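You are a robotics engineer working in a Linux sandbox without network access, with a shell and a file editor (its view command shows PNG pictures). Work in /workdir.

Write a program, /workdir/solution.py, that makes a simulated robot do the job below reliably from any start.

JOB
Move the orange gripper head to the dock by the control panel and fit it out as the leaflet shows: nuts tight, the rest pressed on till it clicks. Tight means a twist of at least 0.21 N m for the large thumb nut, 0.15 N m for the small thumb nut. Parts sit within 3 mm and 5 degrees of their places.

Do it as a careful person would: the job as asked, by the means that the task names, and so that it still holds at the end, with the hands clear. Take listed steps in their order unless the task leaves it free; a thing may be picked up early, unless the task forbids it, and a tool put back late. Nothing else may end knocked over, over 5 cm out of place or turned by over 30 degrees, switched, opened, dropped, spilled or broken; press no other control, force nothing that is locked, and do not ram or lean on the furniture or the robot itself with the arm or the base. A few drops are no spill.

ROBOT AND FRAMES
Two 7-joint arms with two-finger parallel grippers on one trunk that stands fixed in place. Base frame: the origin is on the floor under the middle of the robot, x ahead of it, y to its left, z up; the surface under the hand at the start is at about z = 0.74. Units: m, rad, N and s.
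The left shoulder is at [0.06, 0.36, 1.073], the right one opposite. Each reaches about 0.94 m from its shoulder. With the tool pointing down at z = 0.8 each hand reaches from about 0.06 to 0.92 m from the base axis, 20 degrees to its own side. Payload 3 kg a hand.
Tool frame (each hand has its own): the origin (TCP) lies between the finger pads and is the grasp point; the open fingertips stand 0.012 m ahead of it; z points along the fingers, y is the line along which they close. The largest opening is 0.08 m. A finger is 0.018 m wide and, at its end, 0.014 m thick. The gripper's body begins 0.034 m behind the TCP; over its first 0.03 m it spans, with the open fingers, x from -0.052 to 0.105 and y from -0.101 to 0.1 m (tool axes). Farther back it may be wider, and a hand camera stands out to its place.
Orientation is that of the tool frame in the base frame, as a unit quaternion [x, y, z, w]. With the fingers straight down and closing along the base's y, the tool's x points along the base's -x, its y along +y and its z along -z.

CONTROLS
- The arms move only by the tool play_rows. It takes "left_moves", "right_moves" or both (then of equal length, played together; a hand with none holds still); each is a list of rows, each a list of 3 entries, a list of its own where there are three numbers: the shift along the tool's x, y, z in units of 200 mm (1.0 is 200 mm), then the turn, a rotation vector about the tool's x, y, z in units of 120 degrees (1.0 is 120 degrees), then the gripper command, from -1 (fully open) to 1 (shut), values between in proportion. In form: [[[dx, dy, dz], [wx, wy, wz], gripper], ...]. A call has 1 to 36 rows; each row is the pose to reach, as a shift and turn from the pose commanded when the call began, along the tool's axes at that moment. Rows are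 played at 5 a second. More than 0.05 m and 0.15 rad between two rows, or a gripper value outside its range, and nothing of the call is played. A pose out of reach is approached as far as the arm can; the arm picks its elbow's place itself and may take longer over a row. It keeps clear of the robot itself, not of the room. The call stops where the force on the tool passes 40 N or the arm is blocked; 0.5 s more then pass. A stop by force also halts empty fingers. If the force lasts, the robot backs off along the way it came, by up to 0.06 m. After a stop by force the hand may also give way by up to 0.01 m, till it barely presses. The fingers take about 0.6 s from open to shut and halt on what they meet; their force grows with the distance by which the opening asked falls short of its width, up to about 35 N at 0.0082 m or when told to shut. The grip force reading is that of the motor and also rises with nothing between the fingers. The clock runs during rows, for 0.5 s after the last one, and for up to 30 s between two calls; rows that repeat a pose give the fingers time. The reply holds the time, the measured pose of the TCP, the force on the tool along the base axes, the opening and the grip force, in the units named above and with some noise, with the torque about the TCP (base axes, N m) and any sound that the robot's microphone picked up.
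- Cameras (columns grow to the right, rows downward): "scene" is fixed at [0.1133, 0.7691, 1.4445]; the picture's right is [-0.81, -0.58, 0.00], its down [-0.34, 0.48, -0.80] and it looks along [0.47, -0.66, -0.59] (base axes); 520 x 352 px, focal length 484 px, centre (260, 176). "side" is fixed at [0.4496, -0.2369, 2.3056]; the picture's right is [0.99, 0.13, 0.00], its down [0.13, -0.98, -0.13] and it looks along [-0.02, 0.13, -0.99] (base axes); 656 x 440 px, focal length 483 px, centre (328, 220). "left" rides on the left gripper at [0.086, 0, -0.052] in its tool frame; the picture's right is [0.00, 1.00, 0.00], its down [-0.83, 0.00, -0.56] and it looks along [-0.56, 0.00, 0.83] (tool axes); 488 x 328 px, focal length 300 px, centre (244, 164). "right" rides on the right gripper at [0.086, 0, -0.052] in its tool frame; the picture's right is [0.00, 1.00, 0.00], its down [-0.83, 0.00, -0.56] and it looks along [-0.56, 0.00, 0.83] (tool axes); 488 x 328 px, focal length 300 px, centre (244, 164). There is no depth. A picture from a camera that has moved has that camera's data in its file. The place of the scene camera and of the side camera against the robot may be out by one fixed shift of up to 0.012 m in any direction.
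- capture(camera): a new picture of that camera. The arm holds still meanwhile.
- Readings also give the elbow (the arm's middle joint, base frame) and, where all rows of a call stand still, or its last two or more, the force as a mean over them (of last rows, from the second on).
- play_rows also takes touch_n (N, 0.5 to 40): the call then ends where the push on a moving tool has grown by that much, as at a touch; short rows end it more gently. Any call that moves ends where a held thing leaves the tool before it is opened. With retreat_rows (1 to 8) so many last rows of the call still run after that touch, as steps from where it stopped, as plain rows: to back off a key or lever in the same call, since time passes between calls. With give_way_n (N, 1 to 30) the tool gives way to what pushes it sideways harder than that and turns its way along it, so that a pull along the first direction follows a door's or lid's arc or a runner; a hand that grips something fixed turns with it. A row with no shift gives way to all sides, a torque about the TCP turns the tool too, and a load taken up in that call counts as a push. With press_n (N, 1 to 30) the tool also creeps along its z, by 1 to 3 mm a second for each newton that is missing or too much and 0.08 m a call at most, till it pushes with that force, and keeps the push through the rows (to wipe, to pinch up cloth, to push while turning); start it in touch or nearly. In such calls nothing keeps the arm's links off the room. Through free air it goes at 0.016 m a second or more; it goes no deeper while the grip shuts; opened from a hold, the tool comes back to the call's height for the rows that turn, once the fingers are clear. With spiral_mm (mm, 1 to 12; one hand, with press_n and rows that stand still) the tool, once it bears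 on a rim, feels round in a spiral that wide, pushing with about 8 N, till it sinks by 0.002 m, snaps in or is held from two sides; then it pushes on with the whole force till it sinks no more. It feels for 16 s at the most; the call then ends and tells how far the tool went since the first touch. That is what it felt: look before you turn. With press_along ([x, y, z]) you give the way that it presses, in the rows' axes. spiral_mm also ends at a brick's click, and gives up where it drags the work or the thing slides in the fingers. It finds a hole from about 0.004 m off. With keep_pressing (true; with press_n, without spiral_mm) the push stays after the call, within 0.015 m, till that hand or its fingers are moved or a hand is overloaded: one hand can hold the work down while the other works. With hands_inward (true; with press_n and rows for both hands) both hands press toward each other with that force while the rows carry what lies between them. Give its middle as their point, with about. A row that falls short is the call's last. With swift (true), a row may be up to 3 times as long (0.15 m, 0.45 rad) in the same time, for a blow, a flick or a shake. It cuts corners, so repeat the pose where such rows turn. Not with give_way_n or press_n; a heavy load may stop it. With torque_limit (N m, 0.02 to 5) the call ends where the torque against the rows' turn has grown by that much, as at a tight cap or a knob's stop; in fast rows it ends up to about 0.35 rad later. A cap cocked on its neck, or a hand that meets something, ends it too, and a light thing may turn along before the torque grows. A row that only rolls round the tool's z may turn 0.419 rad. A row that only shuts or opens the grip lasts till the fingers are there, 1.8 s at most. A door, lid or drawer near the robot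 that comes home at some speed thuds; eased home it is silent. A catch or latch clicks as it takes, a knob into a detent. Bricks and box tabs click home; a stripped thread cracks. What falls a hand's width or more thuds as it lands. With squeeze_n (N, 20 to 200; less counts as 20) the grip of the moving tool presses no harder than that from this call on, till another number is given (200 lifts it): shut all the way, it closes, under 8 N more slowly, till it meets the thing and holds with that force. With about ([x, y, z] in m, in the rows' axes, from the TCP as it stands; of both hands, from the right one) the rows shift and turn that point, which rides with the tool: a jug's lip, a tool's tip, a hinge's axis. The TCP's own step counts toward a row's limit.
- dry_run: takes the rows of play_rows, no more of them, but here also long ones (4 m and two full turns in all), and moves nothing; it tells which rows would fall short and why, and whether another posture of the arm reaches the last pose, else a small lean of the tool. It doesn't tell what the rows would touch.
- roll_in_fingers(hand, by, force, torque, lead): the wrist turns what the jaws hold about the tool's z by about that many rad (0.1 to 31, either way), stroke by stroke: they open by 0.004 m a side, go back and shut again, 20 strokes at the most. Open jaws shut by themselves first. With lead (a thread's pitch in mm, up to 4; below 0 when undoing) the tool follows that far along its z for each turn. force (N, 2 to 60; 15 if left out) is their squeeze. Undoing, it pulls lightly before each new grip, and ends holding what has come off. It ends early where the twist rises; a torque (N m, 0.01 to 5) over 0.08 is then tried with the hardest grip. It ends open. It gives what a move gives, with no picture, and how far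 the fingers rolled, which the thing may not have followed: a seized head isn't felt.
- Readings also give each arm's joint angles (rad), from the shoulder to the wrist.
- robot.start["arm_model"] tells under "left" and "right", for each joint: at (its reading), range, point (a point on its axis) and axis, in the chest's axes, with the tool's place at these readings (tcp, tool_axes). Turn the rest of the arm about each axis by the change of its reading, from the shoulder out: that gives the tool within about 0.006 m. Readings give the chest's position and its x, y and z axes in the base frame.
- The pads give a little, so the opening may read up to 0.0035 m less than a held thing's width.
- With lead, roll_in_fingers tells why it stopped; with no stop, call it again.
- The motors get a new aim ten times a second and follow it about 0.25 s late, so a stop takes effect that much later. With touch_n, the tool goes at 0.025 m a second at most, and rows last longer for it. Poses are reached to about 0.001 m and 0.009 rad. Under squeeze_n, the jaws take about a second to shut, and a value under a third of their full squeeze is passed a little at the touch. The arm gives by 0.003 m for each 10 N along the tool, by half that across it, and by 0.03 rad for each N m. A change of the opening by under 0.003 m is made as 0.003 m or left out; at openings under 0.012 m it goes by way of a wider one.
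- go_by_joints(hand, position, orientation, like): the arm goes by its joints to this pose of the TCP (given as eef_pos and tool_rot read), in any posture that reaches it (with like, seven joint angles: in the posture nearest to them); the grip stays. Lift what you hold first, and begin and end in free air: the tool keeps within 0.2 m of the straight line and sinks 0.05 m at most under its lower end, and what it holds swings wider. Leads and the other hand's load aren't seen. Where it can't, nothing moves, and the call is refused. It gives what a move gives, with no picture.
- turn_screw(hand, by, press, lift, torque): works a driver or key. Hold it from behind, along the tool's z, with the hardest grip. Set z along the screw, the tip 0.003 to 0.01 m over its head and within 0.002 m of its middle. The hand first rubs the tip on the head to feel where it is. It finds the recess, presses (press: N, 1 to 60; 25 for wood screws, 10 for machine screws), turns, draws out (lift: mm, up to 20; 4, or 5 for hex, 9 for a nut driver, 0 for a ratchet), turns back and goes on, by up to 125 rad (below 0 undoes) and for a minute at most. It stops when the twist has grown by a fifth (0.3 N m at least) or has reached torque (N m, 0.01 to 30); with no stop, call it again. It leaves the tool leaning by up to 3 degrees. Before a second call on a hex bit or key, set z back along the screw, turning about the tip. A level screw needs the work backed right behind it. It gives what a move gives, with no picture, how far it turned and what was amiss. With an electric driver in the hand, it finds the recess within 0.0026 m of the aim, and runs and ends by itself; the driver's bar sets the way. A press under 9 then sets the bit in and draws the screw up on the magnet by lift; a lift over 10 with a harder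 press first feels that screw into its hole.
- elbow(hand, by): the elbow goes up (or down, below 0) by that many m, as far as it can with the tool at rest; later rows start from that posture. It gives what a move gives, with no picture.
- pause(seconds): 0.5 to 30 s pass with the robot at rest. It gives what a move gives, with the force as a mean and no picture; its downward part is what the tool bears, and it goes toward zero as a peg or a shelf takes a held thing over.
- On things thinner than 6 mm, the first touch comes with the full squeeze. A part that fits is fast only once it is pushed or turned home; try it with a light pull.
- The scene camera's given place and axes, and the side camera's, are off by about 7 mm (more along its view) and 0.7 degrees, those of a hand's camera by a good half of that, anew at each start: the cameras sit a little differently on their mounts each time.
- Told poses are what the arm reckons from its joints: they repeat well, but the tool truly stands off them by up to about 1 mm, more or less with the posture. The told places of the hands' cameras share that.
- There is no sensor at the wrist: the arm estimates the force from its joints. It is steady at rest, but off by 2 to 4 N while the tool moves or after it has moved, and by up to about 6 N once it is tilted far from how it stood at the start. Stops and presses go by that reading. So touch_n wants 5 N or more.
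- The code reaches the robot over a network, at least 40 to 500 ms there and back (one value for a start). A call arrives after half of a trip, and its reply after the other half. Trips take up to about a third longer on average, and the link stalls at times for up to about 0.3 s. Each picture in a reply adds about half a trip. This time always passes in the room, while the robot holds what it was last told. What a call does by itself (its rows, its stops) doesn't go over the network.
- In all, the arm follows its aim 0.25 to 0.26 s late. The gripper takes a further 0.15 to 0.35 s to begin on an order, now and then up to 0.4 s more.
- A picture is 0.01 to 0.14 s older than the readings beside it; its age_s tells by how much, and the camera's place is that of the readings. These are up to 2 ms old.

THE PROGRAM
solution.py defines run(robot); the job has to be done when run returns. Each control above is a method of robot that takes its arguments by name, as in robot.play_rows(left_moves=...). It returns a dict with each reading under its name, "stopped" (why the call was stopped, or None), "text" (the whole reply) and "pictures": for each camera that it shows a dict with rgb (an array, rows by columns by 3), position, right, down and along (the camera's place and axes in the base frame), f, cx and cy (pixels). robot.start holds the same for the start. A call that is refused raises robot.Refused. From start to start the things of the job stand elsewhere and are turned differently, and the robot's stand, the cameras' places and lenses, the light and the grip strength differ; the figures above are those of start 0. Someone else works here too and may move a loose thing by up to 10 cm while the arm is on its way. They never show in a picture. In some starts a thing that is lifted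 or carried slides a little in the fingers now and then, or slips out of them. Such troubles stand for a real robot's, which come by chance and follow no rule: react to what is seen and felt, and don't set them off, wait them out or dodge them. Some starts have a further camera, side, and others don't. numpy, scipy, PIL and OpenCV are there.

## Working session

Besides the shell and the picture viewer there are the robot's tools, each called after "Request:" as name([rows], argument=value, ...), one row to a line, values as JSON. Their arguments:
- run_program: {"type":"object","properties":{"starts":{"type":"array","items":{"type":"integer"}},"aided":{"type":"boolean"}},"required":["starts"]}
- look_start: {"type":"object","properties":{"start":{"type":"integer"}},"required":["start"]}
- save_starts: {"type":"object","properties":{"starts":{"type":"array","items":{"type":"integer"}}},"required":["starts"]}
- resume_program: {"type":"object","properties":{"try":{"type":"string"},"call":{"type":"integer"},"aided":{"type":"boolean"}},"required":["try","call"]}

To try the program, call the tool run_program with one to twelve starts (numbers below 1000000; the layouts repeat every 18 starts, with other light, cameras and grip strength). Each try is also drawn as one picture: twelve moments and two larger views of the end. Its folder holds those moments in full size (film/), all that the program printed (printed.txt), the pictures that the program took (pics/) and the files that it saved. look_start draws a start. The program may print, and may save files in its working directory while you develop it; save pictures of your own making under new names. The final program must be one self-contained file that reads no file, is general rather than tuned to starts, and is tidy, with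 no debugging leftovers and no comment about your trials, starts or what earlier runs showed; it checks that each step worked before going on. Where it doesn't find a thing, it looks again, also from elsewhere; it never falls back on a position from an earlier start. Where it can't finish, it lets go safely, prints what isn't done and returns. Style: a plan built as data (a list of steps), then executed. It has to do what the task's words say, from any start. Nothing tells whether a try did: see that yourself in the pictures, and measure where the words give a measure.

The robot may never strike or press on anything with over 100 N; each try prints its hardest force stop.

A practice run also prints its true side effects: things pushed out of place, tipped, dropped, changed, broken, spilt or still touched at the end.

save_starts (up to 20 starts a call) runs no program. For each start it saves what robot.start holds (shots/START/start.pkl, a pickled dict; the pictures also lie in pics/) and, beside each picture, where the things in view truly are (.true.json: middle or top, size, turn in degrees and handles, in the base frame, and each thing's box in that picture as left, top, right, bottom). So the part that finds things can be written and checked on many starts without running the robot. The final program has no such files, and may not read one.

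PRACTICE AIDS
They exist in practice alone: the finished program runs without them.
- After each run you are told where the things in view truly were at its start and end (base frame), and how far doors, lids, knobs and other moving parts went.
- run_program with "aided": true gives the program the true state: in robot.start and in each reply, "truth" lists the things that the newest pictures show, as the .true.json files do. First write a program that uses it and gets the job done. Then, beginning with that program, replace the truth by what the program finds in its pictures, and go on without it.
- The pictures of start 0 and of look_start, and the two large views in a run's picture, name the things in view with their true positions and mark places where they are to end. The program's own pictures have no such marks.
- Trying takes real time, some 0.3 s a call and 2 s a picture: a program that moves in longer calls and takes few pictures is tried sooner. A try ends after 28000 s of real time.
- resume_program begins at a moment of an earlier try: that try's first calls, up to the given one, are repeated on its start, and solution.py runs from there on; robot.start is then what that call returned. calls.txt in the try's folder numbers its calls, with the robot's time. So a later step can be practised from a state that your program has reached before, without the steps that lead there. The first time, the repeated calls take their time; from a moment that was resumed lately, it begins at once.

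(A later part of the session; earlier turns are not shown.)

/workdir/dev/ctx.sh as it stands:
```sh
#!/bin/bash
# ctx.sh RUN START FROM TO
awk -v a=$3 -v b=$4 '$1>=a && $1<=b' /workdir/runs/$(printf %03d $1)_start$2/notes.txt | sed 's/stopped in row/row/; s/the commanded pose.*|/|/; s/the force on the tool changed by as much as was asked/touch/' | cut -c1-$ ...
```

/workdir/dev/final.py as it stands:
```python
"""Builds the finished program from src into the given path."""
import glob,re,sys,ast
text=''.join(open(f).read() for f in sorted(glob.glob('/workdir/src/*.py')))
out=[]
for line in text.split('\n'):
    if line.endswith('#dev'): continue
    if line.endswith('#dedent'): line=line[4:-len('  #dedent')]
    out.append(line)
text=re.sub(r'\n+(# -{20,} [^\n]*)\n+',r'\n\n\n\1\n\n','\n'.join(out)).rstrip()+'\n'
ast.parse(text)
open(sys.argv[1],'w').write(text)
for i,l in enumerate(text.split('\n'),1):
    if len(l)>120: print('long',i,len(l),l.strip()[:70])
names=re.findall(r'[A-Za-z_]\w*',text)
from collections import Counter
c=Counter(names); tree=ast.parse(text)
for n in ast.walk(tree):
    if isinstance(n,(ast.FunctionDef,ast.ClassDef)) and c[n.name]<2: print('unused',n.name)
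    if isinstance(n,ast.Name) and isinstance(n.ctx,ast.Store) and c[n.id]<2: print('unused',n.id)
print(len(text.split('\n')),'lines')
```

```bash
cd /workdir; sed -n 1010,1440p tmp/final.py
```

```text
    """Points that cover the top of each piece of the part."""
    points = []
    for piece in part.pieces:
        low = piece[:, :2].min(0)
        outline = cv2.convexHull(np.round((piece[:, :2] - low) / FINE).astype(np.int32))
        area = cv2.fillConvexPoly(np.zeros(outline.max((0, 1))[::-1] + 1, np.uint8), outline, 1)
        inside = cv2.erode(area, disc(1), borderValue=0)
        inside[::3, ::3] = 0
        spots = low + np.argwhere(area > inside)[:, ::-1] * FINE
        points.append(np.column_stack([spots, np.full(len(spots), piece[:, 2].max())]))
    return np.vstack(points)


def passes_for(shot, sighting, part):
    """Whether what was sighted in the picture may just be this part."""
    pixel = shot.project(apply(sighting.frame, [sighting.kind.centre]))
    alike = sighting.kind.colours[0] == part.kind.colours[0]
    return length(sighting.middle - part.middle) < 0.025 or alike and not shot.outside(pixel, part.pieces[0], 0)[0]


class Bench:
    """What is known to stand on the bench, and where the air was seen to be free.

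    astray are parts that are no longer where they were, and bumps are tool poses at which a hand met something.
    """

    def __init__(self):
        self.fixed, self.loose, self.astray, self.bumps = [], [], [], []
        self.free = np.zeros(VOXELS.shape[:3], bool)
        self.bare = np.zeros(VOXELS.shape[:2], bool)

    def take_in(self, shots):
        """Bring the loose parts and the free air up to date."""
        for shot in shots:
            self.loose = [part for part in self.loose if not self.gone(shot, part)]
        if not self.of_kind(HEAD, self.fixed):
            self.follow_head(shots)
        known = self.fixed + [part for part in self.loose if part.kind is HEAD or not part.standing]
        seen = {part: shot for shot in shots for part in find_parts(shot, known)}
        while seen:
            first = max(seen, key=lambda part: part.score)
            group = {part: seen.pop(part) for part in list(seen) if passes_for(seen[part], part, first)}
            best = max(group, key=lambda a: a.score + sum(b.score ** 4 for b in group if b.kind is a.kind))
            self.enter(best, [part for part in self.loose if passes_for(group[best], best, part)], known)
        for shot in shots:
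            self.carve(shot)

    def enter(self, new, rivals, known):
        """Put a sighting in the place of the same part, or of other ones there that were less sure."""
        same = sorted(self.of_kind(new.kind, rivals), key=lambda part: apart(part.frame, new.frame))[:1]
        rivals = same or rivals
        if all(part not in known and new.score > (0.55 if same else part.score) for part in rivals):
            new.score = max(part.score for part in [new] + same)
            self.loose = [part for part in self.loose if part not in rivals] + [new]

    @staticmethod
    def of_kind(kind, parts):
        return [part for part in parts if part.kind is kind]

    def forget(self, part):
        self.loose = [other for other in self.loose if other is not part]

    def lacks(self, kind):
        """Whether fewer parts of this kind are known than the plan takes."""
        return len(self.of_kind(kind, self.fixed + self.loose)) < len(self.of_kind(kind, assembled(self.fixed[0])))

    def filled(self, seat):
        return any(apart(part.frame, seat.frame) < 0.012 for part in self.of_kind(seat.kind, self.fixed))

    def follow_head(self, shots):
        for guess in [part.frame for part in self.of_kind(HEAD, self.loose)] + [None]:
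            guess = find_head(shots) if guess is None else guess
            views = [shot for shot in shots if guess is not None
                     and shot.shows(shot.project(apply(guess, HEAD.pieces[0]))).mean() > 0.5]
            frame, share = fit_head(views, guess) if views else (None, 0.0)
            if share > 0.5:
                self.loose = [part for part in self.loose if part.kind is not HEAD] + [Part(HEAD, frame, share)]
                return

    @staticmethod
    def gone(shot, part):
        pixels = shot.project(np.vstack(part.pieces))
        return shot.shows(pixels).mean() > 0.7 and shot.masks["bench"][shot.paint(part.pieces) > 0].mean() > 0.6

    def carve(self, shot):
        """All air before the bare bench and before known things is free."""
        known = cv2.dilate(shot.paint([piece for part in self.fixed + self.loose for piece in part.pieces]), disc(6))
        clear = cv2.morphologyEx(shot.masks["bench"] | known & (shot.blind == 0), cv2.MORPH_CLOSE, disc(1))
        clear = cv2.erode(clear, disc(2), borderValue=0)
        pixels = shot.project(VOXELS)
        self.free |= shot.sample(clear, pixels, cv2.INTER_NEAREST) > 0
        self.bare |= shot.sample(clear & shot.masks["bench"], pixels[:, :, 0], cv2.INTER_NEAREST) > 0

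    def heights(self):
        """How high unknown things may stand on each cell; past the bench's front and ends nothing does."""
        heights = np.where(self.free.any(2), LEVELS[self.free.argmax(2)], LEVELS[-1])
        rows, columns = np.nonzero(self.free[..., 0])
        if len(rows):
            heights[:int(np.percentile(rows, 0.5)) + 2] = 0
            heights[:, :int(np.percentile(columns, 0.3)) + 2] = 0
        return heights

    def unknown(self):
        """Points on the top of what is not known to be free."""
        heights = self.heights()
        return np.column_stack([CORNER + np.argwhere(heights > 0) * COARSE, TABLE + heights[heights > 0]])

    def known(self, without=None):
        """Points on the top of the dock and the parts."""
        return np.vstack([np.zeros((0, 3))] + [tops(part) for part in self.fixed + self.loose if part is not without])

    def spacing(self):
        """For each cell, how far the bench is bare round it."""
        bare = cv2.morphologyEx(self.bare.astype(np.uint8), cv2.MORPH_CLOSE, disc(1))
        bare[tuple(np.round((self.known()[:, :2] - CORNER) / COARSE).astype(int).T)] = 0
        return COARSE * cv2.distanceTransform(bare, cv2.DIST_L2, 5)


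# ---------------------------------------------------------------- the plan

@dataclass(eq=False)
class Step:
    """Put a part of one kind on each seat (x, y, z in mm, and a yaw) of each base.

    lead_in is the length in mm of the stud or pin that the part goes over; means names
    the method of Job that makes it fast, and settings are passed to that.
    """
    kind: Kind
    base: Kind
    seats: list
    lead_in: float
    means: str
    settings: tuple = ()

    def seats_on(self, parts):
        return [Seat(part, level(*millimetres(seat[:3]), seat[3]), self.kind)
                for part in parts if part.kind is self.base for seat in self.seats]


@dataclass(eq=False)
class Seat:
    base: Part
    offset: np.ndarray
    kind: Kind

    @property
    def frame(self):
        return self.base.frame @ self.offset


@dataclass
class Thread:
    pitch: float
    length: float
    torque: float


PLAN = [
    Step(HEAD, DOCK, [(0, 0, 0, math.pi / 2)], 21, "lay_on"),
    Step(LARGE_NUT, HEAD, [(0, -68, 8, 0), (0, 68, 8, 0)], 13, "screw_on", (Thread(0.00125, 0.0075, 0.21),)),
    Step(FINGER, HEAD, [(44, 0, 61, 0), (-44, 0, 61, math.pi)], 26, "lay_on"),
    Step(SMALL_NUT, HEAD, [(58, 0, 75, 0), (-58, 0, 75, 0)], 12, "screw_on", (Thread(0.001, 0.006, 0.15),)),
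    Step(PUSHER, HEAD, [(0, 0, 55, 0)], 13, "press_on"),
    Step(TIP, FINGER, [(-17, -30, 14, 0), (-17, 30, 14, 0)], 14, "press_on"),
    Step(COUPLING, HEAD, [(93, 0, 30, 0), (-93, 0, 30, 0)], 13, "press_on"),
]


def assembled(dock):
    """All parts as they will stand in the end."""
    parts = [dock]
    for step in PLAN:
        parts += [Part(step.kind, seat.frame) for seat in step.seats_on(parts)]
    return parts[1:]


# ---------------------------------------------------------------- choosing arms and grips

GRIP_PLAY, RELEASE_PLAY = 0.016, 0.010
RISKY = 8


@dataclass(eq=False)
class Move:
    """A way to take a part to a target (a seat or a place on the bench); hold is its pose in the tool frame."""
    cost: float
    arm: Arm
    part: Part
    hold: np.ndarray
    target: object = None


def holds_about(kind, point, leans, asides=(0,), depths=(0,)):
    """Holds, each with a cost: the tool leans about a point of the part, which lies aside of the TCP and beyond it."""
    return [(150 * abs(aside) + 50 * depth,
             inverse(level(*point, yaw) @ DOWN @ pose(rotvec=(0, lean, 0)) @ level(aside, 0, -depth)))
            for yaw in ((0, math.pi) if kind.symmetry == 1 else (0,))
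            for lean in leans for aside in asides for depth in depths]


def plain_holds(part):
    return holds_about(part.kind, part.kind.grip_point, [0])


def leaning_holds(part):
    return [hold for lean in (0, -0.18, -0.35, -0.47, 0.25, 0.5, 0.7)
            for hold in holds_about(part.kind, part.kind.grip_point, [lean], (0, -0.004, 0.004), [0.004 * abs(lean)])]


def all_round_holds(part):
    """Holds from every side on which the part itself leaves room for the hand."""
    kind = part.kind
    body = np.vstack([tops(Part(kind, np.eye(4))) * (1, 1, share) for share in (0, 0.5, 1)])
    holds = holds_about(kind, kind.middles[0], np.arange(-31, 32) / 10, (0, -0.004, 0.004), (0.003, 0.006, 0.009))
    return [(cost, hold) for cost, hold in holds
            if clearance(inverse(hold), hand_boxes(kind.width + 0.004), body).min() > 0.001]


def rough_holds(part):
    """Holds from above in any direction; the part turns as the fingers close."""
    x, y, z = apply(part.frame, part.kind.middles[0])
    holds = [inverse(tool_at(x, y, z + depth, yaw, lean)) @ part.frame for depth in (0.003, 0.006, 0.009)
             for yaw in np.arange(0, 2 * math.pi, math.pi / 12) for lean in (0, -0.3, 0.4)]
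    return [(100 * (span(part.kind, hold) - part.kind.width), hold) for hold in holds
            if span(part.kind, hold) < FULL_OPENING - 0.008]


def is_square(kind, hold):
    """Whether the pads lie flat on the sides that the part is meant to be held by."""
    return abs(hold[1, 2]) < 0.1 if kind.round else abs(hold[1, 1]) > 0.99


def span(kind, hold):
    """How far the fingers must be open to go over the part."""
    if is_square(kind, hold):
        return kind.width
    return 2 * abs(apply(hold, kind.points)[:, 1]).max()


def centred(part):
    """The part's pose over the point of the bench under its middle."""
    return level(*-part.middle[:2], -TABLE) @ part.frame


def releases(kind, hold):
    """The best ways to let go of a part held so: nearly upright, and on its side. Each is a cost and a pose."""
    upright, lying = [], []
    for lean in np.arange(-12, 24) / 20:
        tool = tool_at(0, 0, TABLE, 0, lean)
        tool = raised(tool, TABLE - Part(kind, tool @ hold).bottom)
        fall = max(0.0, 0.0025 - lowest(tool, hand_boxes(span(kind, hold) + GRIP_PLAY)))
        frame = centred(Part(kind, raised(tool @ hold, fall)))
        tilt, cost = math.acos(np.clip(frame[2, 2], -1, 1)), 500 * fall + 3 * abs(lean)
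        if fall < 0.007 and tilt < kind.safe_tilt:
            upright.append((cost + 6 * tilt / kind.safe_tilt, frame))
        elif fall < 0.007 and abs(tilt - math.pi / 2) < 0.7:
            lying.append((cost + 15 + 12 * abs(tilt - math.pi / 2), frame))
    return [min(options, key=lambda option: option[0]) for options in (upright, lying) if options]


class Room:
    """Rates tool poses by how easily an arm gets there among the things on the bench."""

    def __init__(self, bench, without=None, extra=()):
        self.known = np.vstack([bench.known(without), *map(tops, extra)])
        self.unknown, self.bumps = bench.unknown(), bench.bumps

    def cost(self, arm, tool, opening, watched):
        """RISKY or more where the hand may meet something; it should also see the watched point."""
        boxes = hand_boxes(opening)
        strain = arm.strain(tool) if lowest(tool, boxes) > 0.0015 else math.inf
        if strain > 3 * RISKY:
            return math.inf

        def gaps_to(cloud):
            return np.r_[clearance(tool, boxes, cloud), arm.wrist_gap(tool, cloud) if tilt_of(tool) > 0.1 else 1]

        known = near_hand(tool, self.known)
        gaps = gaps_to(known) - 0.0005
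        if gaps.min() < -0.0025:
            return math.inf
        doubtful = gaps_to(near_hand(tool, self.unknown)) + 0.005
        crowding = np.sum(np.maximum(0, 1 - np.minimum(gaps, doubtful) / 0.015) ** 2)
        bumped = sum(apart(tool, bump) < 0.012 and length(rotvec_of(inverse(bump) @ tool)) < 0.4 for bump in self.bumps)
        risks = int(gaps.min() < 0) + int(doubtful.min() < 0) + bumped
        return strain + crowding + 1.5 * screened(tool, watched, known) + RISKY * risks

    def easiest(self, arm, thing, hold, play):
        """The least cost of having the part, held so, where the thing is, and the tool's pose for it."""
        opening, middle = min(FULL_OPENING, span(thing.kind, hold) + play), Part(thing.kind, thing.frame).middle
        tools = [thing.frame @ spin @ inverse(hold) for spin in thing.kind.spins]
        return min(((self.cost(arm, tool, opening, middle), tool) for tool in tools), key=lambda pair: pair[0])

    def sweep(self, arm, tool, opening):
        """The lowest and highest turn about the tool's axis between which the hand is free."""
        boxes, known = hand_boxes(opening), near_hand(tool, self.known)

        def limit(way):
            for turn in way * np.arange(0.03, 2.6, 0.03):
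                turned_tool = tool @ level(0, 0, 0, turn)
                if abs(arm.wrist(tool) - turn) > WRIST_RANGE or clearance(turned_tool, boxes, known).min() < 0.003:
                    break
            return turn - way * 0.03

        low, high = limit(-1), limit(1)
        excess = max(0.0, high - low - 2.5) / (high - low + 1e-9)
        return low * (1 - excess), high * (1 - excess)


class Chooser:
    """Chooses which arm takes which part where, and how it holds it."""

    def __init__(self, bench, arms):
        self.bench, self.arms = bench, arms

    def picks(self, parts, holds, limit=math.inf, extra=()):
        """The ways to take up one of the parts that cost less than the limit, the easiest first."""
        moves = [Move(cost + room.easiest(arm, part, hold, GRIP_PLAY)[0], arm, part, hold)
                 for part in parts for room in [Room(self.bench, part, extra)]
                 for cost, hold in holds(part) for arm in self.arms]
        return sorted((move for move in moves if move.cost < limit), key=lambda move: move.cost)

    @staticmethod
    def best(picks, targets, room):
        """The easiest of the picks that goes on to one of the targets, or None."""
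        moves = [replace(pick, target=target,
                         cost=pick.cost + room.easiest(pick.arm, target, pick.hold, RELEASE_PLAY)[0])
                 for pick in picks for target in targets]
        return min((move for move in moves if move.cost < math.inf), key=lambda move: move.cost, default=None)

    def next_move(self, parts, seats, limit):
        """A move straight to a seat, or else one that makes way for that, or None."""
        upright = [part for part in parts if part.upright or part.kind is HEAD]
        fallen = [part for part in parts if part not in upright]
        return (self.best(self.picks(upright, plain_holds, limit), seats, Room(self.bench))
                or self.righting(self.picks(fallen, all_round_holds, limit + 3))
                or self.rescue(self.picks(fallen, rough_holds, limit + 3))
                or self.way_round(parts, limit))

    def relay(self, picks):
        """A move to a stand on the bare bench from which the part can go straight to a seat, or None."""
        if not picks:
            return None
        kind, finished = picks[0].part.kind, assembled(self.bench.fixed[0])
        room, later = Room(self.bench), Room(self.bench, extra=finished)
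        seats = [seat for seat in Bench.of_kind(kind, finished) if not self.bench.filled(seat)]
        onward = [(arm, hold) for arm in self.arms for _, hold in plain_holds(picks[0].part)
                  if any(room.easiest(arm, seat, hold, RELEASE_PLAY)[0] < math.inf for seat in seats)]
        for group in ([pick for pick in picks if pick.cost < picks[0].cost + 1], picks):
            for stand in self.stands(kind, picks[0].part.middle):
                if any(later.easiest(arm, stand, hold, GRIP_PLAY)[0] < 1.5 for arm, hold in onward):
                    move = self.best(group, [stand], room)
                    if move and move.cost < group[-1].cost + RISKY:
                        return move
        return None

    def righting(self, picks):
        """A move that stands a fallen part up, or else lays it so that the next move can, or None."""
        options = [(pick.cost + cost, pick, rest) for pick in picks
                   for cost, rest in releases(pick.part.kind, pick.hold)]
        tried = set()
        for cost, pick, rest in sorted(options, key=lambda option: option[0]):
            sort = (pick.arm, round(4 * (rest @ inverse(pick.hold))[2, 0]), rest[2, 2] > 0.5)
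            target = None if sort in tried else self.landing(pick, rest)
            tried.add(sort)
            if target:
                return replace(pick, cost=cost, target=target)
        return None

    def rescue(self, picks):
        """A move that takes a part to a roomy place as it lies, or None."""
        for pick in picks[:3]:
            target = self.landing(pick, raised(centred(pick.part), TABLE + 0.001 - pick.part.bottom))
            if target:
                return replace(pick, target=target)
        return None

    def landing(self, pick, rest):
        """A roomy place to let go of the part in this pose, best with its top away from the arm, or None."""
        arm, kind, room = pick.arm, pick.part.kind, Room(self.bench, pick.part)
        turns = [level(0, 0, 0, yaw) @ rest for yaw in np.arange(0, 2 * math.pi, math.pi / 9)]
        opening = min(FULL_OPENING, span(kind, pick.hold) + GRIP_PLAY)

        def cost(target):
            backward = 1 - math.cos(math.atan2(target.frame[1, 2], target.frame[0, 2]) - arm.bearing(target.frame))
            return (room.cost(arm, target.frame @ inverse(pick.hold), opening, target.middle)
                    + 0.7 * backward * (rest[2, 2] < 0.5))

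        cells, spots, ratings = self.rated_spots(pick.part.middle, 0.04 if kind.round else 0.06)
        ratings += 30 * np.maximum(0, 0.09 - self.bench.spacing()[tuple(cells.T)])
        for spot in spots[np.argsort(ratings)]:
            target = min((Part(kind, level(*spot, TABLE) @ turn) for turn in turns), key=cost)
            if cost(target) < 3 * tilt_of(rest @ inverse(pick.hold)) + 3:
                return target
        return None

    def rated_spots(self, near, least):
        """The cells with so much bare bench round them, their places, and how handy and near these are."""
        cells = 2 * np.argwhere(self.bench.spacing()[::2, ::2] > least)
        spots = CORNER + COARSE * cells
        stretches = np.max([np.linalg.norm(spots - arm.shoulder[:2], axis=1) for arm in self.arms], 0)
        return cells, spots, 4 * np.maximum(stretches, 0.68) + np.linalg.norm(spots - near[:2], axis=1)

    def stands(self, kind, near):
        """Where a part could stand on the bare bench: the roomy, handy and near places first."""
        spacing = self.bench.spacing()
        cells, spots, ratings = self.rated_spots(near, 0.02)
        options = []
        for yaw in [0] if kind.round else np.arange(0, 2 * math.pi, math.pi / 6):
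            footprint = np.round(tops(Part(kind, level(0, 0, 0, yaw)))[:, :2] / COARSE).astype(int)
            under = np.clip(cells[:, None] + np.unique(footprint, axis=0), 0, np.array(spacing.shape) - 1)
            gaps = spacing[under[..., 0], under[..., 1]].min(1)
            options += [(rating + 10 * max(0, 0.05 - gap), *spot, yaw)
                        for rating, gap, spot in zip(ratings, gaps, spots) if gap > 0.015]
        return (Part(kind, level(x, y, TABLE, yaw)) for _, x, y, yaw in sorted(options))

    def way_round(self, parts, limit):
        """A move that brings one of the parts to a better place, or else takes a neighbour out of its way."""
        def gap(other):
            return min(apart(other.frame, part.frame) for part in parts)

        neighbours = sorted((other for other in self.bench.loose if 0 < gap(other) < 0.1), key=gap)
        groups = [[part for part in group if part.upright] for group in [parts] + [[other] for other in neighbours]]
        return next(filter(None, (self.relay(self.picks(group, leaning_holds, limit)) for group in groups)), None)

    def hemmed_in(self, part):
        """Whether the part will be hard to get at once the steps up to its own are done."""
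        finished = assembled(self.bench.fixed[0])
        before = finished[:max(i for i, other in enumerate(finished) if other.kind is part.kind)]
        now, later = (min((pick.cost for pick in self.picks([part], leaning_holds, extra=extra)), default=math.inf)
                      for extra in ((), before))
```

```bash
cd /workdir; sed -n 1440,1940p tmp/final.py
```

```text
                      for extra in ((), before))
        return later > now + 1.5


# ---------------------------------------------------------------- the job

HOVER = 0.09
DOCK_SEARCH = [(0.58, 0.05), (0.7, 0.2), (0.45, 0.2), (0.45, -0.1), (0.7, -0.15), (0.55, 0.45), (0.55, -0.4)]
# Yaw from the arm's bearing, lean, distance, and aim to the side.
CALIBRATION_VIEWS = [(0, 0.6, 0.3, 0), (0, 0.6, 0.3, 0.11), (1.2, 0.3, 0.3, 0), (1.2, 0, 0.34, 0), (0, 0, 0.32, 0),
                     (-1.2, 0, 0.34, 0), (-1.2, 0.45, 0.3, 0)]
# Aim ahead of the dock, distance and lean; then the aims to the side for each arm.
SURVEY_ROWS = [(-0.1, 0.38, 0.5), (0.18, 0.42, 0.15)]
SURVEY_COLUMNS = {"left": (0.08, 0.36), "right": (-0.2, -0.47)}
TRIES, MOVES = 10, 16


class Job:
    def __init__(self, robot):
        self.arms = [Arm(robot, "left"), Arm(robot, "right")]
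        self.bench = Bench()
        self.chooser = Chooser(self.bench, self.arms)

    # ------------------------------------------------------------ moving about

    def fly(self, arm, goal, opening=None):
        """Take the hand to goal over everything on the bench, the other hand making room first."""
        for other in self.arms:
            if other is not arm or (arm.contorted and not arm.load):
                self.park(other)
        self.route(arm, goal, opening or arm.asked_opening)

    def park(self, arm):
        if apart(arm.pose, arm.home) > 0.02:
            self.route(arm, arm.home, arm.asked_opening)
        if arm.contorted or apart(arm.pose, arm.home) > 0.02:
            arm.unwind()

    def route(self, arm, goal, opening):
        """Go up as far as needed, across with the tool straight unless it is high, and down."""
        cloud = np.vstack([self.bench.known(), self.bench.unknown()])
        boxes = np.vstack([hand_boxes(max(opening, arm.opening))] + ([load_box(arm.load)] if arm.load else []))
        for z in [*np.arange(TABLE, TRAVEL_Z, 0.01), TRAVEL_Z]:
            first, last = (at_height(tool, max(z, tool[2, 3])) for tool in (arm.pose, goal))
            across = [arm.within_reach(straightened(tool)) if tool[2, 3] < TRAVEL_Z + 0.001 and tilt_of(tool) > 0.2
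                      else tool for tool in (first, last)] + [last]
            way = (tool for a, b in zip([first] + across, across) for tool in arm.path(a, b, 0.015))
            if all(lowest(tool, boxes) > 0.02 and clearance(tool, boxes, near_hand(tool, cloud)).min() > 0.015
                   for tool in way):
                break
        up = arm.path(arm.pose, first, 0.02) + [first] if first[2, 3] > arm.pose[2, 3] + 0.001 else []
        down = [last] * 2 + arm.path(last, goal, 0.02) if last[2, 3] > goal[2, 3] + 0.001 else []
        across = [b for a, b in zip([first] + across, across) if b is not a]
        stops = [(tool, arm.asked_opening) for tool in up] + [(tool, opening) for tool in across + down]
        if not arm.follow(stops, 0.025 if arm.load else 0.04):
            raise Trouble("the hand was stopped on its way")
        arm.raise_elbow()

    def approach(self, arm, tool, above, opening=None):
        """Fly to a pose above the one that the tool is to take; remember it if the arm does not get there."""
        self.fly(arm, above, opening)
        if not arm.is_at(above, 0.02):
            self.bench.bumps.append(tool)
            raise Trouble("the hand cannot get there")

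    def view(self, arm, tool):
        self.fly(arm, tool, FULL_OPENING)
        return arm.look()

    # ------------------------------------------------------------ looking about

    def nearest_arm(self, point):
        return min(self.arms, key=lambda arm: abs(length(np.asarray(point)[:2] - arm.shoulder[:2]) - 0.45))

    def get_bearings(self):
        """Find the dock, calibrate both cameras on it and find the parts."""
        shots, dock = [], None
        for spot in DOCK_SEARCH:
            arm = self.nearest_arm(spot)
            shots.append(self.view(arm, arm.aimed_at((*spot, TABLE), 0.42, 0, 0.3)))
            dock = find_dock(shots)
            if dock is not None:
                break
        else:
            raise Trouble("the dock was not found")
        for arm in self.arms:
            shots, dock = self.calibrate(arm, dock)
            shots += self.survey(arm, dock)
            self.bench.fixed = self.bench.fixed or [Part(DOCK, dock), *find_fixtures(shots, dock)]
            self.bench.take_in(shots)

    def calibrate(self, arm, dock):
        for farther in (0, 0.03):
            shots = []
            for yaw, lean, distance, side in CALIBRATION_VIEWS:
                yaw += arm.bearing(dock)
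                aim = apply(level(*dock[:3, 3], yaw), (0, side, 0))
                shots.append(self.view(arm, arm.aimed_at(aim, distance + farther, yaw, lean)))
            frame, share = calibrate(arm, shots, dock)
            if share > 0.6:
                arm.bench_tones = np.median([shot.bench_tones for shot in shots], 0)
                return shots, frame
        raise Trouble(f"the {arm.name} camera could not be calibrated")

    def survey(self, arm, middle):
        """Pictures of this arm's half of the bench."""
        x, y = middle[:2, 3]
        return [self.view(arm, arm.aimed_at((x + ahead, y + side, TABLE), distance, 0, lean))
                for i, side in enumerate(SURVEY_COLUMNS[arm.name])
                for ahead, distance, lean in SURVEY_ROWS[::-1 if i % 2 else 1]]

    def views_round(self, point):
        """Wide pictures of a place from three sides."""
        arm = self.nearest_arm(point)
        return [self.view(arm, arm.aimed_at((*point[:2], TABLE), 0.38, arm.bearing(pose(point)) + yaw, lean))
                for yaw, lean in ((0.9, 0.1), (0, 0.45), (-0.9, 0.1))]

    def close_views(self, point):
        """Pictures of a place from all round, each from as near as there is room."""
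        arm, room = self.nearest_arm(point), Room(self.bench)
        shots = []
        for wrist in (-2.25, -0.75, 0.75, 2.25):
            yaw = arm.bearing(pose(point)) + wrist - arm.side * math.pi / 4
            tools = [arm.aimed_at(point, distance, yaw + turn, lean) for distance in (0.19, 0.24, 0.3, 0.38)
                     for lean in (0, 0.3) for turn in (0, -0.35, 0.35)]
            costs = [room.cost(arm, raised(tool, -0.015), FULL_OPENING, point) + 0.04 * i
                     for i, tool in enumerate(tools)]
            if min(costs) < RISKY:
                shots.append(self.view(arm, tools[np.argmin(costs)]))
        return shots

    def wide_views(self, near):
        """Sets of pictures that range ever farther from a point."""
        yield self.views_round(near)
        for shift in ((0, 0), (0.06, 0.12), (-0.05, -0.12)):
            for arm in sorted(self.arms, key=lambda arm: arm is not self.nearest_arm(near)):
                yield self.survey(arm, level(*shift, 0) @ self.bench.fixed[0].frame)

    def discounted(self, shots, kind):
        for shot in shots:
            self.bench.carve(shot)
            shot.discount(self.bench.fixed + self.bench.loose, kind.colours[0])
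        return shots

    def examine(self, kind, point):
        """Look closely for a part that may lie in any way near a point; tells whether it was found."""
        if kind is HEAD:
            self.bench.take_in(self.views_round(point))
            return bool(Bench.of_kind(HEAD, self.bench.loose))
        part = identify(self.discounted(self.close_views(point), kind), kind, point)
        if part and length(part.middle - point) > 0.05 and not (part.standing and part.score > 0.75):
            again = identify(self.discounted(self.close_views(part.middle), kind), kind, part.middle)
            part = again and max(part, again, key=lambda fit: fit.score)
        if part:
            self.bench.loose.append(part)
        return bool(part)

    def locate(self, kind, near):
        """Find a missing part: close to where it should be, or else wherever wider views hint at it."""
        tried = [np.r_[near[:2], TABLE + 0.015]]
        if self.examine(kind, tried[0]):
            return
        for shots in self.wide_views(near):
            for spot in hints(self.discounted(shots, kind), kind)[:5]:
                if min(length(spot - other) for other in tried) > 0.04:
                    tried.append(spot)
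                    if self.examine(kind, spot):
                        return
        raise Trouble(f"no {kind.name} was found")

    def loose_parts(self, kind):
        """The parts of this kind on the bench, after looking for all that have gone astray."""
        while self.bench.astray:
            part = self.bench.astray.pop()
            if self.bench.lacks(part.kind):
                self.locate(part.kind, part.middle)
        if not Bench.of_kind(kind, self.bench.loose):
            self.locate(kind, self.bench.fixed[0].middle)
        return Bench.of_kind(kind, self.bench.loose)

    @staticmethod
    def refit(shots, part, shift, turn, covers=()):
        """The part where its edges are in the pictures, with the share of them found as its score."""
        return Part(part.kind, *fit_pose(shots, part.edges, part.frame, shift, turn, (8, 4, 2, 2), covers))

    def above(self, part):
        """The fixed pieces that may hide some of the part."""
        return [piece for other in self.bench.fixed if other is not part
                for piece in other.pieces if piece[:, 2].mean() > part.middle[2] - 0.002]

    def track(self, shot, part, shift):
        """The resting part, shifted and turned along the bench to where the picture has it."""
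        tilt = 0.02 if part.kind is HEAD else FIXED
        yaw = FIXED if part.kind.round and tilt_of(part.frame) < 0.12 else 0.05
        eye = shot.camera[:3, 3]
        before = [piece for other in self.bench.loose if length(other.middle - eye) < length(part.middle - eye)
                  for piece in other.pieces]
        return self.refit([shot], part, (shift, shift, tilt / 10), (tilt, tilt, yaw), before)

    # ------------------------------------------------------------ taking up and putting down

    def lose(self, part, why):
        """Give the part up for lost, to be looked for afresh."""
        self.bench.forget(part)
        self.bench.astray.append(part)
        raise Trouble(f"the {part.kind.name} {why}")

    def spot(self, shot, part):
        """The loose part as this picture shows it, known by its colours or else by its edges."""
        self.bench.take_in([shot])
        seen = [other for other in Bench.of_kind(part.kind, self.bench.loose)
                if other is not part and apart(other.frame, part.frame) < 0.012]
        if seen:
            return seen[0]
        found = self.track(shot, part, 0.004)
        if found.score < 0.45:
            self.lose(part, "is not where it was")
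        self.bench.forget(part)
        self.bench.loose.append(found)
        return found

    def grasp_pose(self, arm, part, hold):
        cost, tool = Room(self.bench, part).easiest(arm, part, hold, GRIP_PLAY)
        if cost == math.inf:
            raise Trouble(f"there is no room to grip the {part.kind.name}")
        return tool

    def pick(self, move):
        """Look at the part from above, straddle it, look again, grip it and check the grip."""
        arm, part, kind = move.arm, move.part, move.part.kind
        back, opening = level(0, 0, -HOVER), min(FULL_OPENING, span(kind, move.hold) + GRIP_PLAY)

        def back_off(why):
            self.bench.bumps.append(tool)
            arm.grip(opening)
            arm.move(tool @ back, 0.02)
            self.lose(part, why)

        tool = self.grasp_pose(arm, part, move.hold)
        self.approach(arm, tool, tool @ back, opening)
        part = self.spot(arm.look(), part)
        tool = self.grasp_pose(arm, part, move.hold)
        if not arm.is_at(tool @ back, 0.02):
            self.approach(arm, tool, tool @ back)
        arm.move(tool @ back)
        arm.move(tool, 0.005, touch_n=7)
        if not arm.is_at(tool, 0.003):
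            back_off("could not be got at")
        close = self.track(arm.look(), part, 0.003)
        if close.score < 0.4 or length(close.middle - part.middle) > 0.008:
            back_off("is not between the fingers")
        if not arm.settle(close.frame @ inverse(part.frame) @ tool):
            back_off("could not be got at")
        held = inverse(arm.pose) @ close.frame
        held[1, 3] -= apply(held, kind.middles[0])[1]
        arm.grip(SHUT)
        if arm.opening < 0.008 or (is_square(kind, move.hold) and abs(arm.opening + 0.001 - kind.width) > 0.003):
            back_off("was not gripped well")
        self.bench.forget(part)
        arm.load, arm.load_width = Part(kind, held), arm.opening

    @staticmethod
    def let_go(arm, play, rise):
        part, width = arm.carried, span(arm.load.kind, arm.load.frame)
        arm.load = None
        arm.grip(min(FULL_OPENING, width + play))
        arm.move(arm.pose @ level(0, 0, -rise), 0.02)
        return part

    def measure_load(self, arm, shot):
        """Bring the load's place in the fingers up to date, as it may have slid down; tells whether it was seen."""
        load = arm.carried
        turn = (0.01, 0.01, FIXED) if load.kind.round else (0.03, 0.03, 0.02)
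        fits = [self.refit([shot], Part(load.kind, raised(load.frame, -slide)), (0.0007, 0.0007, 0.003), turn)
                for slide in (0, 0.004, 0.008)]
        seen = max(fits, key=lambda fit: fit.score - 10 * length(fit.middle - load.middle))
        if not arm.holding:
            raise Trouble(f"the {load.kind.name} has left the fingers")
        if seen.score > 0.4:
            arm.load = Part(load.kind, inverse(arm.pose) @ seen.frame)
        return seen.score > 0.4

    def bring_over(self, arm, target, height):
        """Carry the load over the target, so high that the camera sees it; gives the spin chosen for it."""
        room = Room(self.bench)
        cost, tool = room.easiest(arm, target, arm.load.frame, RELEASE_PLAY)
        if cost == math.inf:
            raise Trouble(f"there is no room to put the {target.kind.name} down")
        over = raised(tool, height)
        while screened(over, apply(over, arm.load.frame[:3, 3]), room.known):
            over = raised(over, 0.01)
        self.approach(arm, tool, over)
        return inverse(target.frame) @ tool @ arm.load.frame

    def put_down(self, arm, target):
        """Set the load on the bench; unless it then stands as planned, it has to be looked at."""
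        spin = self.bring_over(arm, target, 0.045)
        seen = self.measure_load(arm, arm.look())
        tool = target.frame @ spin @ inverse(arm.load.frame)
        arm.move(raised(tool, 0.04))
        for touch in (6, 10):
            if not arm.is_at(tool, 0.004):
                arm.move(raised(tool, -0.0005), 0.005, touch_n=touch)
        sure = seen and arm.holding and target.standing and tilt_of(tool) < 0.75 and arm.is_at(tool, 0.002)
        part = self.let_go(arm, GRIP_PLAY, 0.07)
        if sure:
            self.bench.loose.append(Part(part.kind, level(*part.middle[:2], TABLE, yaw_of(target.frame))))
        else:
            self.bench.astray.append(part)

    # ------------------------------------------------------------ fitting parts

    def fit_on(self, arm, step, seat):
        """Bring the load onto its seat, make it fast, let go and check it."""
        lead_in = step.lead_in / 1000
        spin = self.bring_over(arm, seat, lead_in + 0.008)
        shot = arm.look()
        if not self.measure_load(arm, shot):
            raise Trouble(f"the {step.kind.name} does not sit in the fingers as it should")
        if seat.base.kind is not DOCK:
            turn = (0.002, 0.002, 0.03 if seat.base.kind is FINGER else 0.005)
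            covers = self.above(seat.base) + arm.carried.pieces
            base = self.refit([shot], seat.base, (0.001, 0.001, 0.0003), turn, covers)
            if base.score > 0.5:
                seat = replace(seat, base=base)
        tool = seat.frame @ spin @ inverse(arm.load.frame)
        if not arm.settle(raised(tool, lead_in + 0.003)):
            self.bench.bumps.append(tool)
            raise Trouble(f"the {step.kind.name} cannot be held over its seat")
        arm.heard = ""
        arm.move(raised(tool, -0.001), 0.004, touch_n=7)
        getattr(self, step.means)(arm, seat.frame[2, 3], *step.settings)
        self.let_go(arm, RELEASE_PLAY, 0.1 if step.kind is HEAD else 0.06)
        self.check_seated(arm, Part(step.kind, seat.frame))

    def check_seated(self, arm, part):
        """See the part on its seat, from above or else from all round, and count it as fixed."""
        turn = (0.005, 0.005, FIXED if part.kind.round else 0.04)
        for look in (lambda: [arm.look()], lambda: self.close_views(part.middle)):
            seen = self.refit(look(), part, (0.002, 0.002, 0.0005), turn, self.above(part))
            if seen.score > 0.35 and length(seen.middle - part.middle) < 0.004:
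                frame = level(*seen.frame[:2, 3], part.frame[2, 3], yaw_of(seen.frame))
                self.bench.fixed.append(part if part.kind.round else Part(part.kind, frame))
                return
        self.lose(part, "is not seen on its seat")

    def sink(self, arm, z, force):
        """Feel for the hole unless the load is down at z already, and check that it gets there."""
        if arm.holding and arm.carried.frame[2, 3] > z + 0.001:
            arm.feel_in(force)
        if arm.carried.frame[2, 3] > z + 0.002:
            self.measure_load(arm, arm.look())
        if arm.carried.frame[2, 3] > z + 0.002 or not arm.holding:
            raise Trouble(f"the {arm.load.kind.name} does not go on")

    def lay_on(self, arm, z):
        self.sink(arm, z, 12)

    def press_on(self, arm, z):
        """Feel for the pin, press the load right home and check that it has clicked."""
        for force in (26, 30):
            if arm.holding:
                arm.feel_in(force)
            if arm.holding:
                arm.press(30)
            if arm.holding and "snap" in arm.heard and arm.carried.frame[2, 3] < z + 0.002:
                return
        raise Trouble(f"the {arm.load.kind.name} did not click")

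    def screw_on(self, arm, z, thread):
        """Set the nut on its thread, run it down in light strokes and tighten it."""
        self.sink(arm, z + thread.length, 8)
        width = arm.load.kind.width
        wide = width + 0.009
        seated = tool_at(*arm.carried.middle[:2], z + arm.load.kind.grip_point[2], yaw_of(arm.pose))
        low, high = Room(self.bench).sweep(arm, seated, wide)
        if high - low < 0.3:
            raise Trouble("there is no room to turn the nut")
        arm.grip(wide)
        arm.move(raised(seated, thread.length) @ level(0, 0, 0, high))
        rise = thread.pitch * (high - low) / (2 * math.pi)
        turns = np.linspace(0, low - high, math.ceil((high - low) / 0.41) + 1)
        stroke = [(level(0, 0, 0, turn), wide) for turn in (*turns, turns[-1])]
        stroke += [(level(0, 0, rise * (1 - turn / turns[-1]), turn), width - 0.0045) for turn in turns[::-1]]
        for _ in range(int((thread.length - 0.0005) / rise)):
            if arm.rows(stroke)["stopped"]:
                break
        begin, proofs = seated @ level(0, 0, 0, low), 0
        for count in range(math.ceil(thread.length / rise)):
            arm.grip(wide)
            arm.move(begin)
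            if proofs or arm.roll(high - low, thread) or count * (high - low) > 5:
                arm.grip(wide)
                arm.move(begin)
                proofs += self.tighten(arm, high - low) > thread.torque
            if proofs == 2:
                return
        arm.grip(wide)
        raise Trouble("the nut does not get tight")

    @staticmethod
    def tighten(arm, sweep):
        """Turn on in small steps with the hardest grip, till the fingers slide; gives the twist reached."""
        def twists(count, step, opening):
            return [arm.rows([(level(0, 0, 0, step), opening)])[arm.name + "_torque"][2] for _ in range(count)]

        idle = twists(6, 0.03, arm.asked_opening)
        arm.grip(SHUT)
        readings = twists(min(12, int((sweep - 0.18) / 0.045)), 0.045, SHUT)
        return np.convolve(readings, np.ones(4) / 4, "valid").max() - np.mean(idle[3:])

    # ------------------------------------------------------------ carrying out the plan

    def clear_dock(self):
        """Move parts away that would be hard to get at later."""
        for kind in SMALL_KINDS:
            for part in self.loose_parts(kind):
                move = (part in self.bench.loose and self.chooser.hemmed_in(part)
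                        and self.chooser.way_round([part], RISKY))
                if move:
                    self.pick(move)
                    self.put_down(move.arm, move.target)

    def choose(self, kind, seats):
        """The next move towards the seats; a risky one only if a closer look shows no better way."""
        move = self.chooser.next_move(self.loose_parts(kind), seats, RISKY)
        if move is None:
            self.bench.take_in(self.views_round(self.loose_parts(kind)[0].middle))
            parts = self.loose_parts(kind)
            move = self.chooser.next_move(parts, seats, RISKY) or self.chooser.next_move(parts, seats, math.inf)
        if move is None:
            raise Trouble(f"the {kind.name} is out of reach")
        return move

    def carry_out(self, step):
        for _ in range(MOVES):
            seats = [seat for seat in step.seats_on(self.bench.fixed) if not self.bench.filled(seat)]
            if not seats:
                return
            move = self.choose(step.kind, seats)
            self.pick(move)
            if move.target in seats:
                self.fit_on(move.arm, step, move.target)
            else:
                self.put_down(move.arm, move.target)
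        raise Trouble(f"the {step.kind.name} cannot be brought to its seat")

    def free_hands(self):
        """After trouble, put down what is still held and note what has been dropped."""
        for arm in self.arms:
            if arm.load and arm.holding:
                arm.move(raised(arm.pose, 0.035), 0.01)
            if arm.load and arm.holding:
                if arm.contorted:
                    self.park(arm)
                held = [Move(0, arm, arm.carried, arm.load.frame)]
                move = self.chooser.relay(held) or self.chooser.righting(held) or self.chooser.rescue(held)
                if move is None:
                    raise Trouble(f"there is no place for the {arm.load.kind.name}")
                self.put_down(arm, move.target)
            elif arm.load:
                self.bench.astray.append(arm.carried)
                arm.load = None
                arm.move(raised(arm.pose, 0.035), 0.01)

    def persist(self, action, *arguments):
        """Try an action till it works; whatever went wrong, the hands are freed first."""
        for _ in range(TRIES):
            try:
                self.free_hands()
                return action(*arguments)
            except Exception as error:
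                last = error
        raise Trouble(last)

    def finish(self):
        """Put down what is held and take the hands away."""
        with suppress(Trouble):
            self.persist(self.free_hands)
        for arm in self.arms:
            with suppress(Trouble):
                self.park(arm)


def run(robot):
    job = Job(robot)
    steps = list(PLAN)
    try:
        job.persist(job.get_bearings)
        job.persist(job.clear_dock)
        while steps:
            job.persist(job.carry_out, steps[0])
            steps.pop(0)
    except Trouble as trouble:
        print(f"Stopped: {trouble}. Not done: {', '.join(step.kind.name for step in steps)}.")
    job.finish()
```

```bash
cd /workdir; for e in "206 612 640" "207 649 670" "209 608 630" "210 57 80" "218 434 450"; do set -- $e; echo "=== $e"; W=200 dev/ctx.sh 22 $1 $2 $3 | head -12; done
```

```text
=== 206 612 640
612 t=1335 close: kind=black finger tip was=[573.3 -199.1 740.0 y-0.0 t0.0] seen=[573.7 -199.1 740.0 y0.0 t0.0] share=1.000
614 t=1337 gripped: kind=black finger tip held=[0.3 0.0 27.1 y59.7 t0.1] opening=0.015
    615 play_rows: row 14 (right hand): the held thing left the tool; | thud
615 t=1341 trouble: what=the hand was stopped on its way
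626 t=1362 identify: kind=black finger tip spot=[0.5988, -0.1252, 0.749] fits=(([583.9 -117.3 747.7 y-28.6 t88.8] -0.021 0.911) ([613.0 -133.1 746.9 y151.7 t89.6] 0.008 0.891) ([613.0 -133.1 747.2 y15
626 t=1362 examined: kind=black finger tip near=[0.5864, -0.0702, 0.755] seen=[583.9 -117.3 747.6 y-28.6 t89.1] up=-0.017 score=0.917
635 t=1384 identify: kind=black finger tip spot=[0.5981, -0.1248, 0.7491] fits=(([583.4 -117.0 747.4 y-28.2 t90.0] 0.000 0.926) ([612.4 -132.5 747.4 y151.8 t89.7] 0.006 0.922) ([612.4 -132.5 747.4 y15
635 t=1384 again: kind=black finger tip seen=[583.5 -117.0 747.5 y-28.3 t89.8] up=-0.004 score=0.931
635 t=1384 move: kind=black finger tip arm=right cost=0.496 at=[736.1 -273.1 740.0 y0.0 t0.0] to=[600.4 66.3 834.9 y90.6 t0.0]
637 t=1392 hover: kind=black finger tip was=[736.1 -273.1 740.0 y0.0 t0.0] seen=(([735.4 -272.4 740.0 y0.0 t0.0] 0.870))
640 t=1398 close: kind=black finger tip was=[735.4 -272.4 740.0 y0.0 t0.0] seen=[735.9 -272.0 740.0 y-0.0 t0.0] share=1.000
=== 207 649 670
651 t=1354 gripped: kind=blue air coupling held=[0.8 0.0 29.1 y119.9 t0.3] opening=0.017
    652 play_rows: row 6 (left hand): the held thing left the tool; | 
652 t=1356 trouble: what=the hand was stopped on its way
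667 t=1383 identify: kind=blue air coupling spot=[0.4851, -0.1667, 0.7515] fits=(([473.7 -163.8 749.4 y-13.9 t87.7] -0.040 0.935) ([498.4 -170.0 749.0 y165.9 t89.4] -0.011 0.676) ([486.0 -165.2 763.6 
667 t=1383 examined: kind=blue air coupling near=[0.4687, -0.1631, 0.755] seen=[473.7 -163.8 749.6 y-14.2 t87.2] up=-0.049 score=0.943
667 t=1383 move: kind=blue air coupling arm=right cost=1.402 at=[557.0 -297.2 740.0 y-0.0 t0.0] to=[480.9 -103.1 790.4 y90.4 t0.0]
669 t=1390 hover: kind=blue air coupling was=[557.0 -297.2 740.0 y-0.0 t0.0] seen=(([556.8 -300.1 740.0 y0.0 t0.0] 0.925))
=== 209 608 630
610 t=1282 gripped: kind=black finger tip held=[0.1 -0.0 27.2 y45.2 t0.1] opening=0.014
    611 play_rows: row 10 (right hand): the held thing left the tool; | thud
611 t=1285 trouble: what=the hand was stopped on its way
621 t=1300 identify: kind=black finger tip spot=[0.5955, -0.3374, 0.757] fits=(([596.3 -337.6 740.0 y19.6 t0.0] 1.000 0.922) ([596.3 -337.6 771.1 y-120.5 t0.0] -1.000 0.862) ([579.9 -333.2 746.7 y-15.
621 t=1300 examined: kind=black finger tip near=[0.5926, -0.3252, 0.755] seen=[596.3 -337.6 740.0 y19.8 t0.0] up=1.000 score=0.923
621 t=1300 move: kind=black finger tip arm=right cost=0.624 at=[596.3 -337.6 740.0 y19.8 t0.0] to=[550.7 117.5 835.7 y90.5 t0.0]
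623 t=1306 hover: kind=black finger tip was=[596.3 -337.6 740.0 y19.8 t0.0] seen=(([595.7 -338.0 740.0 y-0.0 t0.0] 0.923))
627 t=1312 close: kind=black finger tip was=[595.7 -338.0 740.0 y-0.0 t0.0] seen=[596.0 -337.5 740.0 y-0.0 t0.0] share=1.000
=== 210 57 80
59 t=111 gripped: kind=orange gripper head held=[0.3 0.1 48.6 y-179.8 t0.2] opening=0.056
    60 play_rows: row 5 (left hand): the held thing left the tool; | 
60 t=113 trouble: what=the hand was stopped on its way
70 t=129 move: kind=orange gripper head arm=left cost=0.319 at=[579.4 340.0 748.6 y65.1 t5.3] to=[580.2 -59.6 760.1 y90.1 t0.0]
72 t=132 hover: kind=orange gripper head was=[579.4 340.0 748.6 y65.1 t5.3] seen=(([579.9 340.9 750.9 y65.2 t5.1] 0.947))
75 t=138 close: kind=orange gripper head was=[579.9 340.9 750.9 y65.2 t5.1] seen=[579.6 340.8 750.2 y65.1 t5.1] share=0.870
80 t=144 gripped: kind=orange gripper head held=[-0.4 0.0 49.5 y180.0 t0.1] opening=0.056
=== 218 434 450
    435 play_rows: row 18 (left hand): touch; | 
437 t=987 trouble: what=the gripper finger could not be got at
447 t=1014 identify: kind=gripper finger spot=[0.5267, -0.1365, 0.7546] fits=(([530.2 -129.9 740.0 y60.1 t0.0] 1.000 0.816) ([530.2 -129.9 753.8 y-119.9 t0.6] -1.000 0.664) ([526.9 -132.3 754.8 y8.8 t
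447 t=1014 examined: kind=gripper finger near=[0.5275, -0.1341, 0.755] seen=[530.2 -129.9 740.0 y60.1 t0.0] up=1.000 score=0.816
447 t=1014 relay: kind=gripper finger arm=right cost=0.260 at=[530.2 -129.9 740.0 y60.1 t0.0] to=[470.0 -30.0 740.0 y180.0 t0.0]
449 t=1026 hover: kind=gripper finger was=[530.2 -129.9 740.0 y60.1 t0.0] seen=(([530.0 -130.1 740.0 y60.1 t0.0] 0.816))
```

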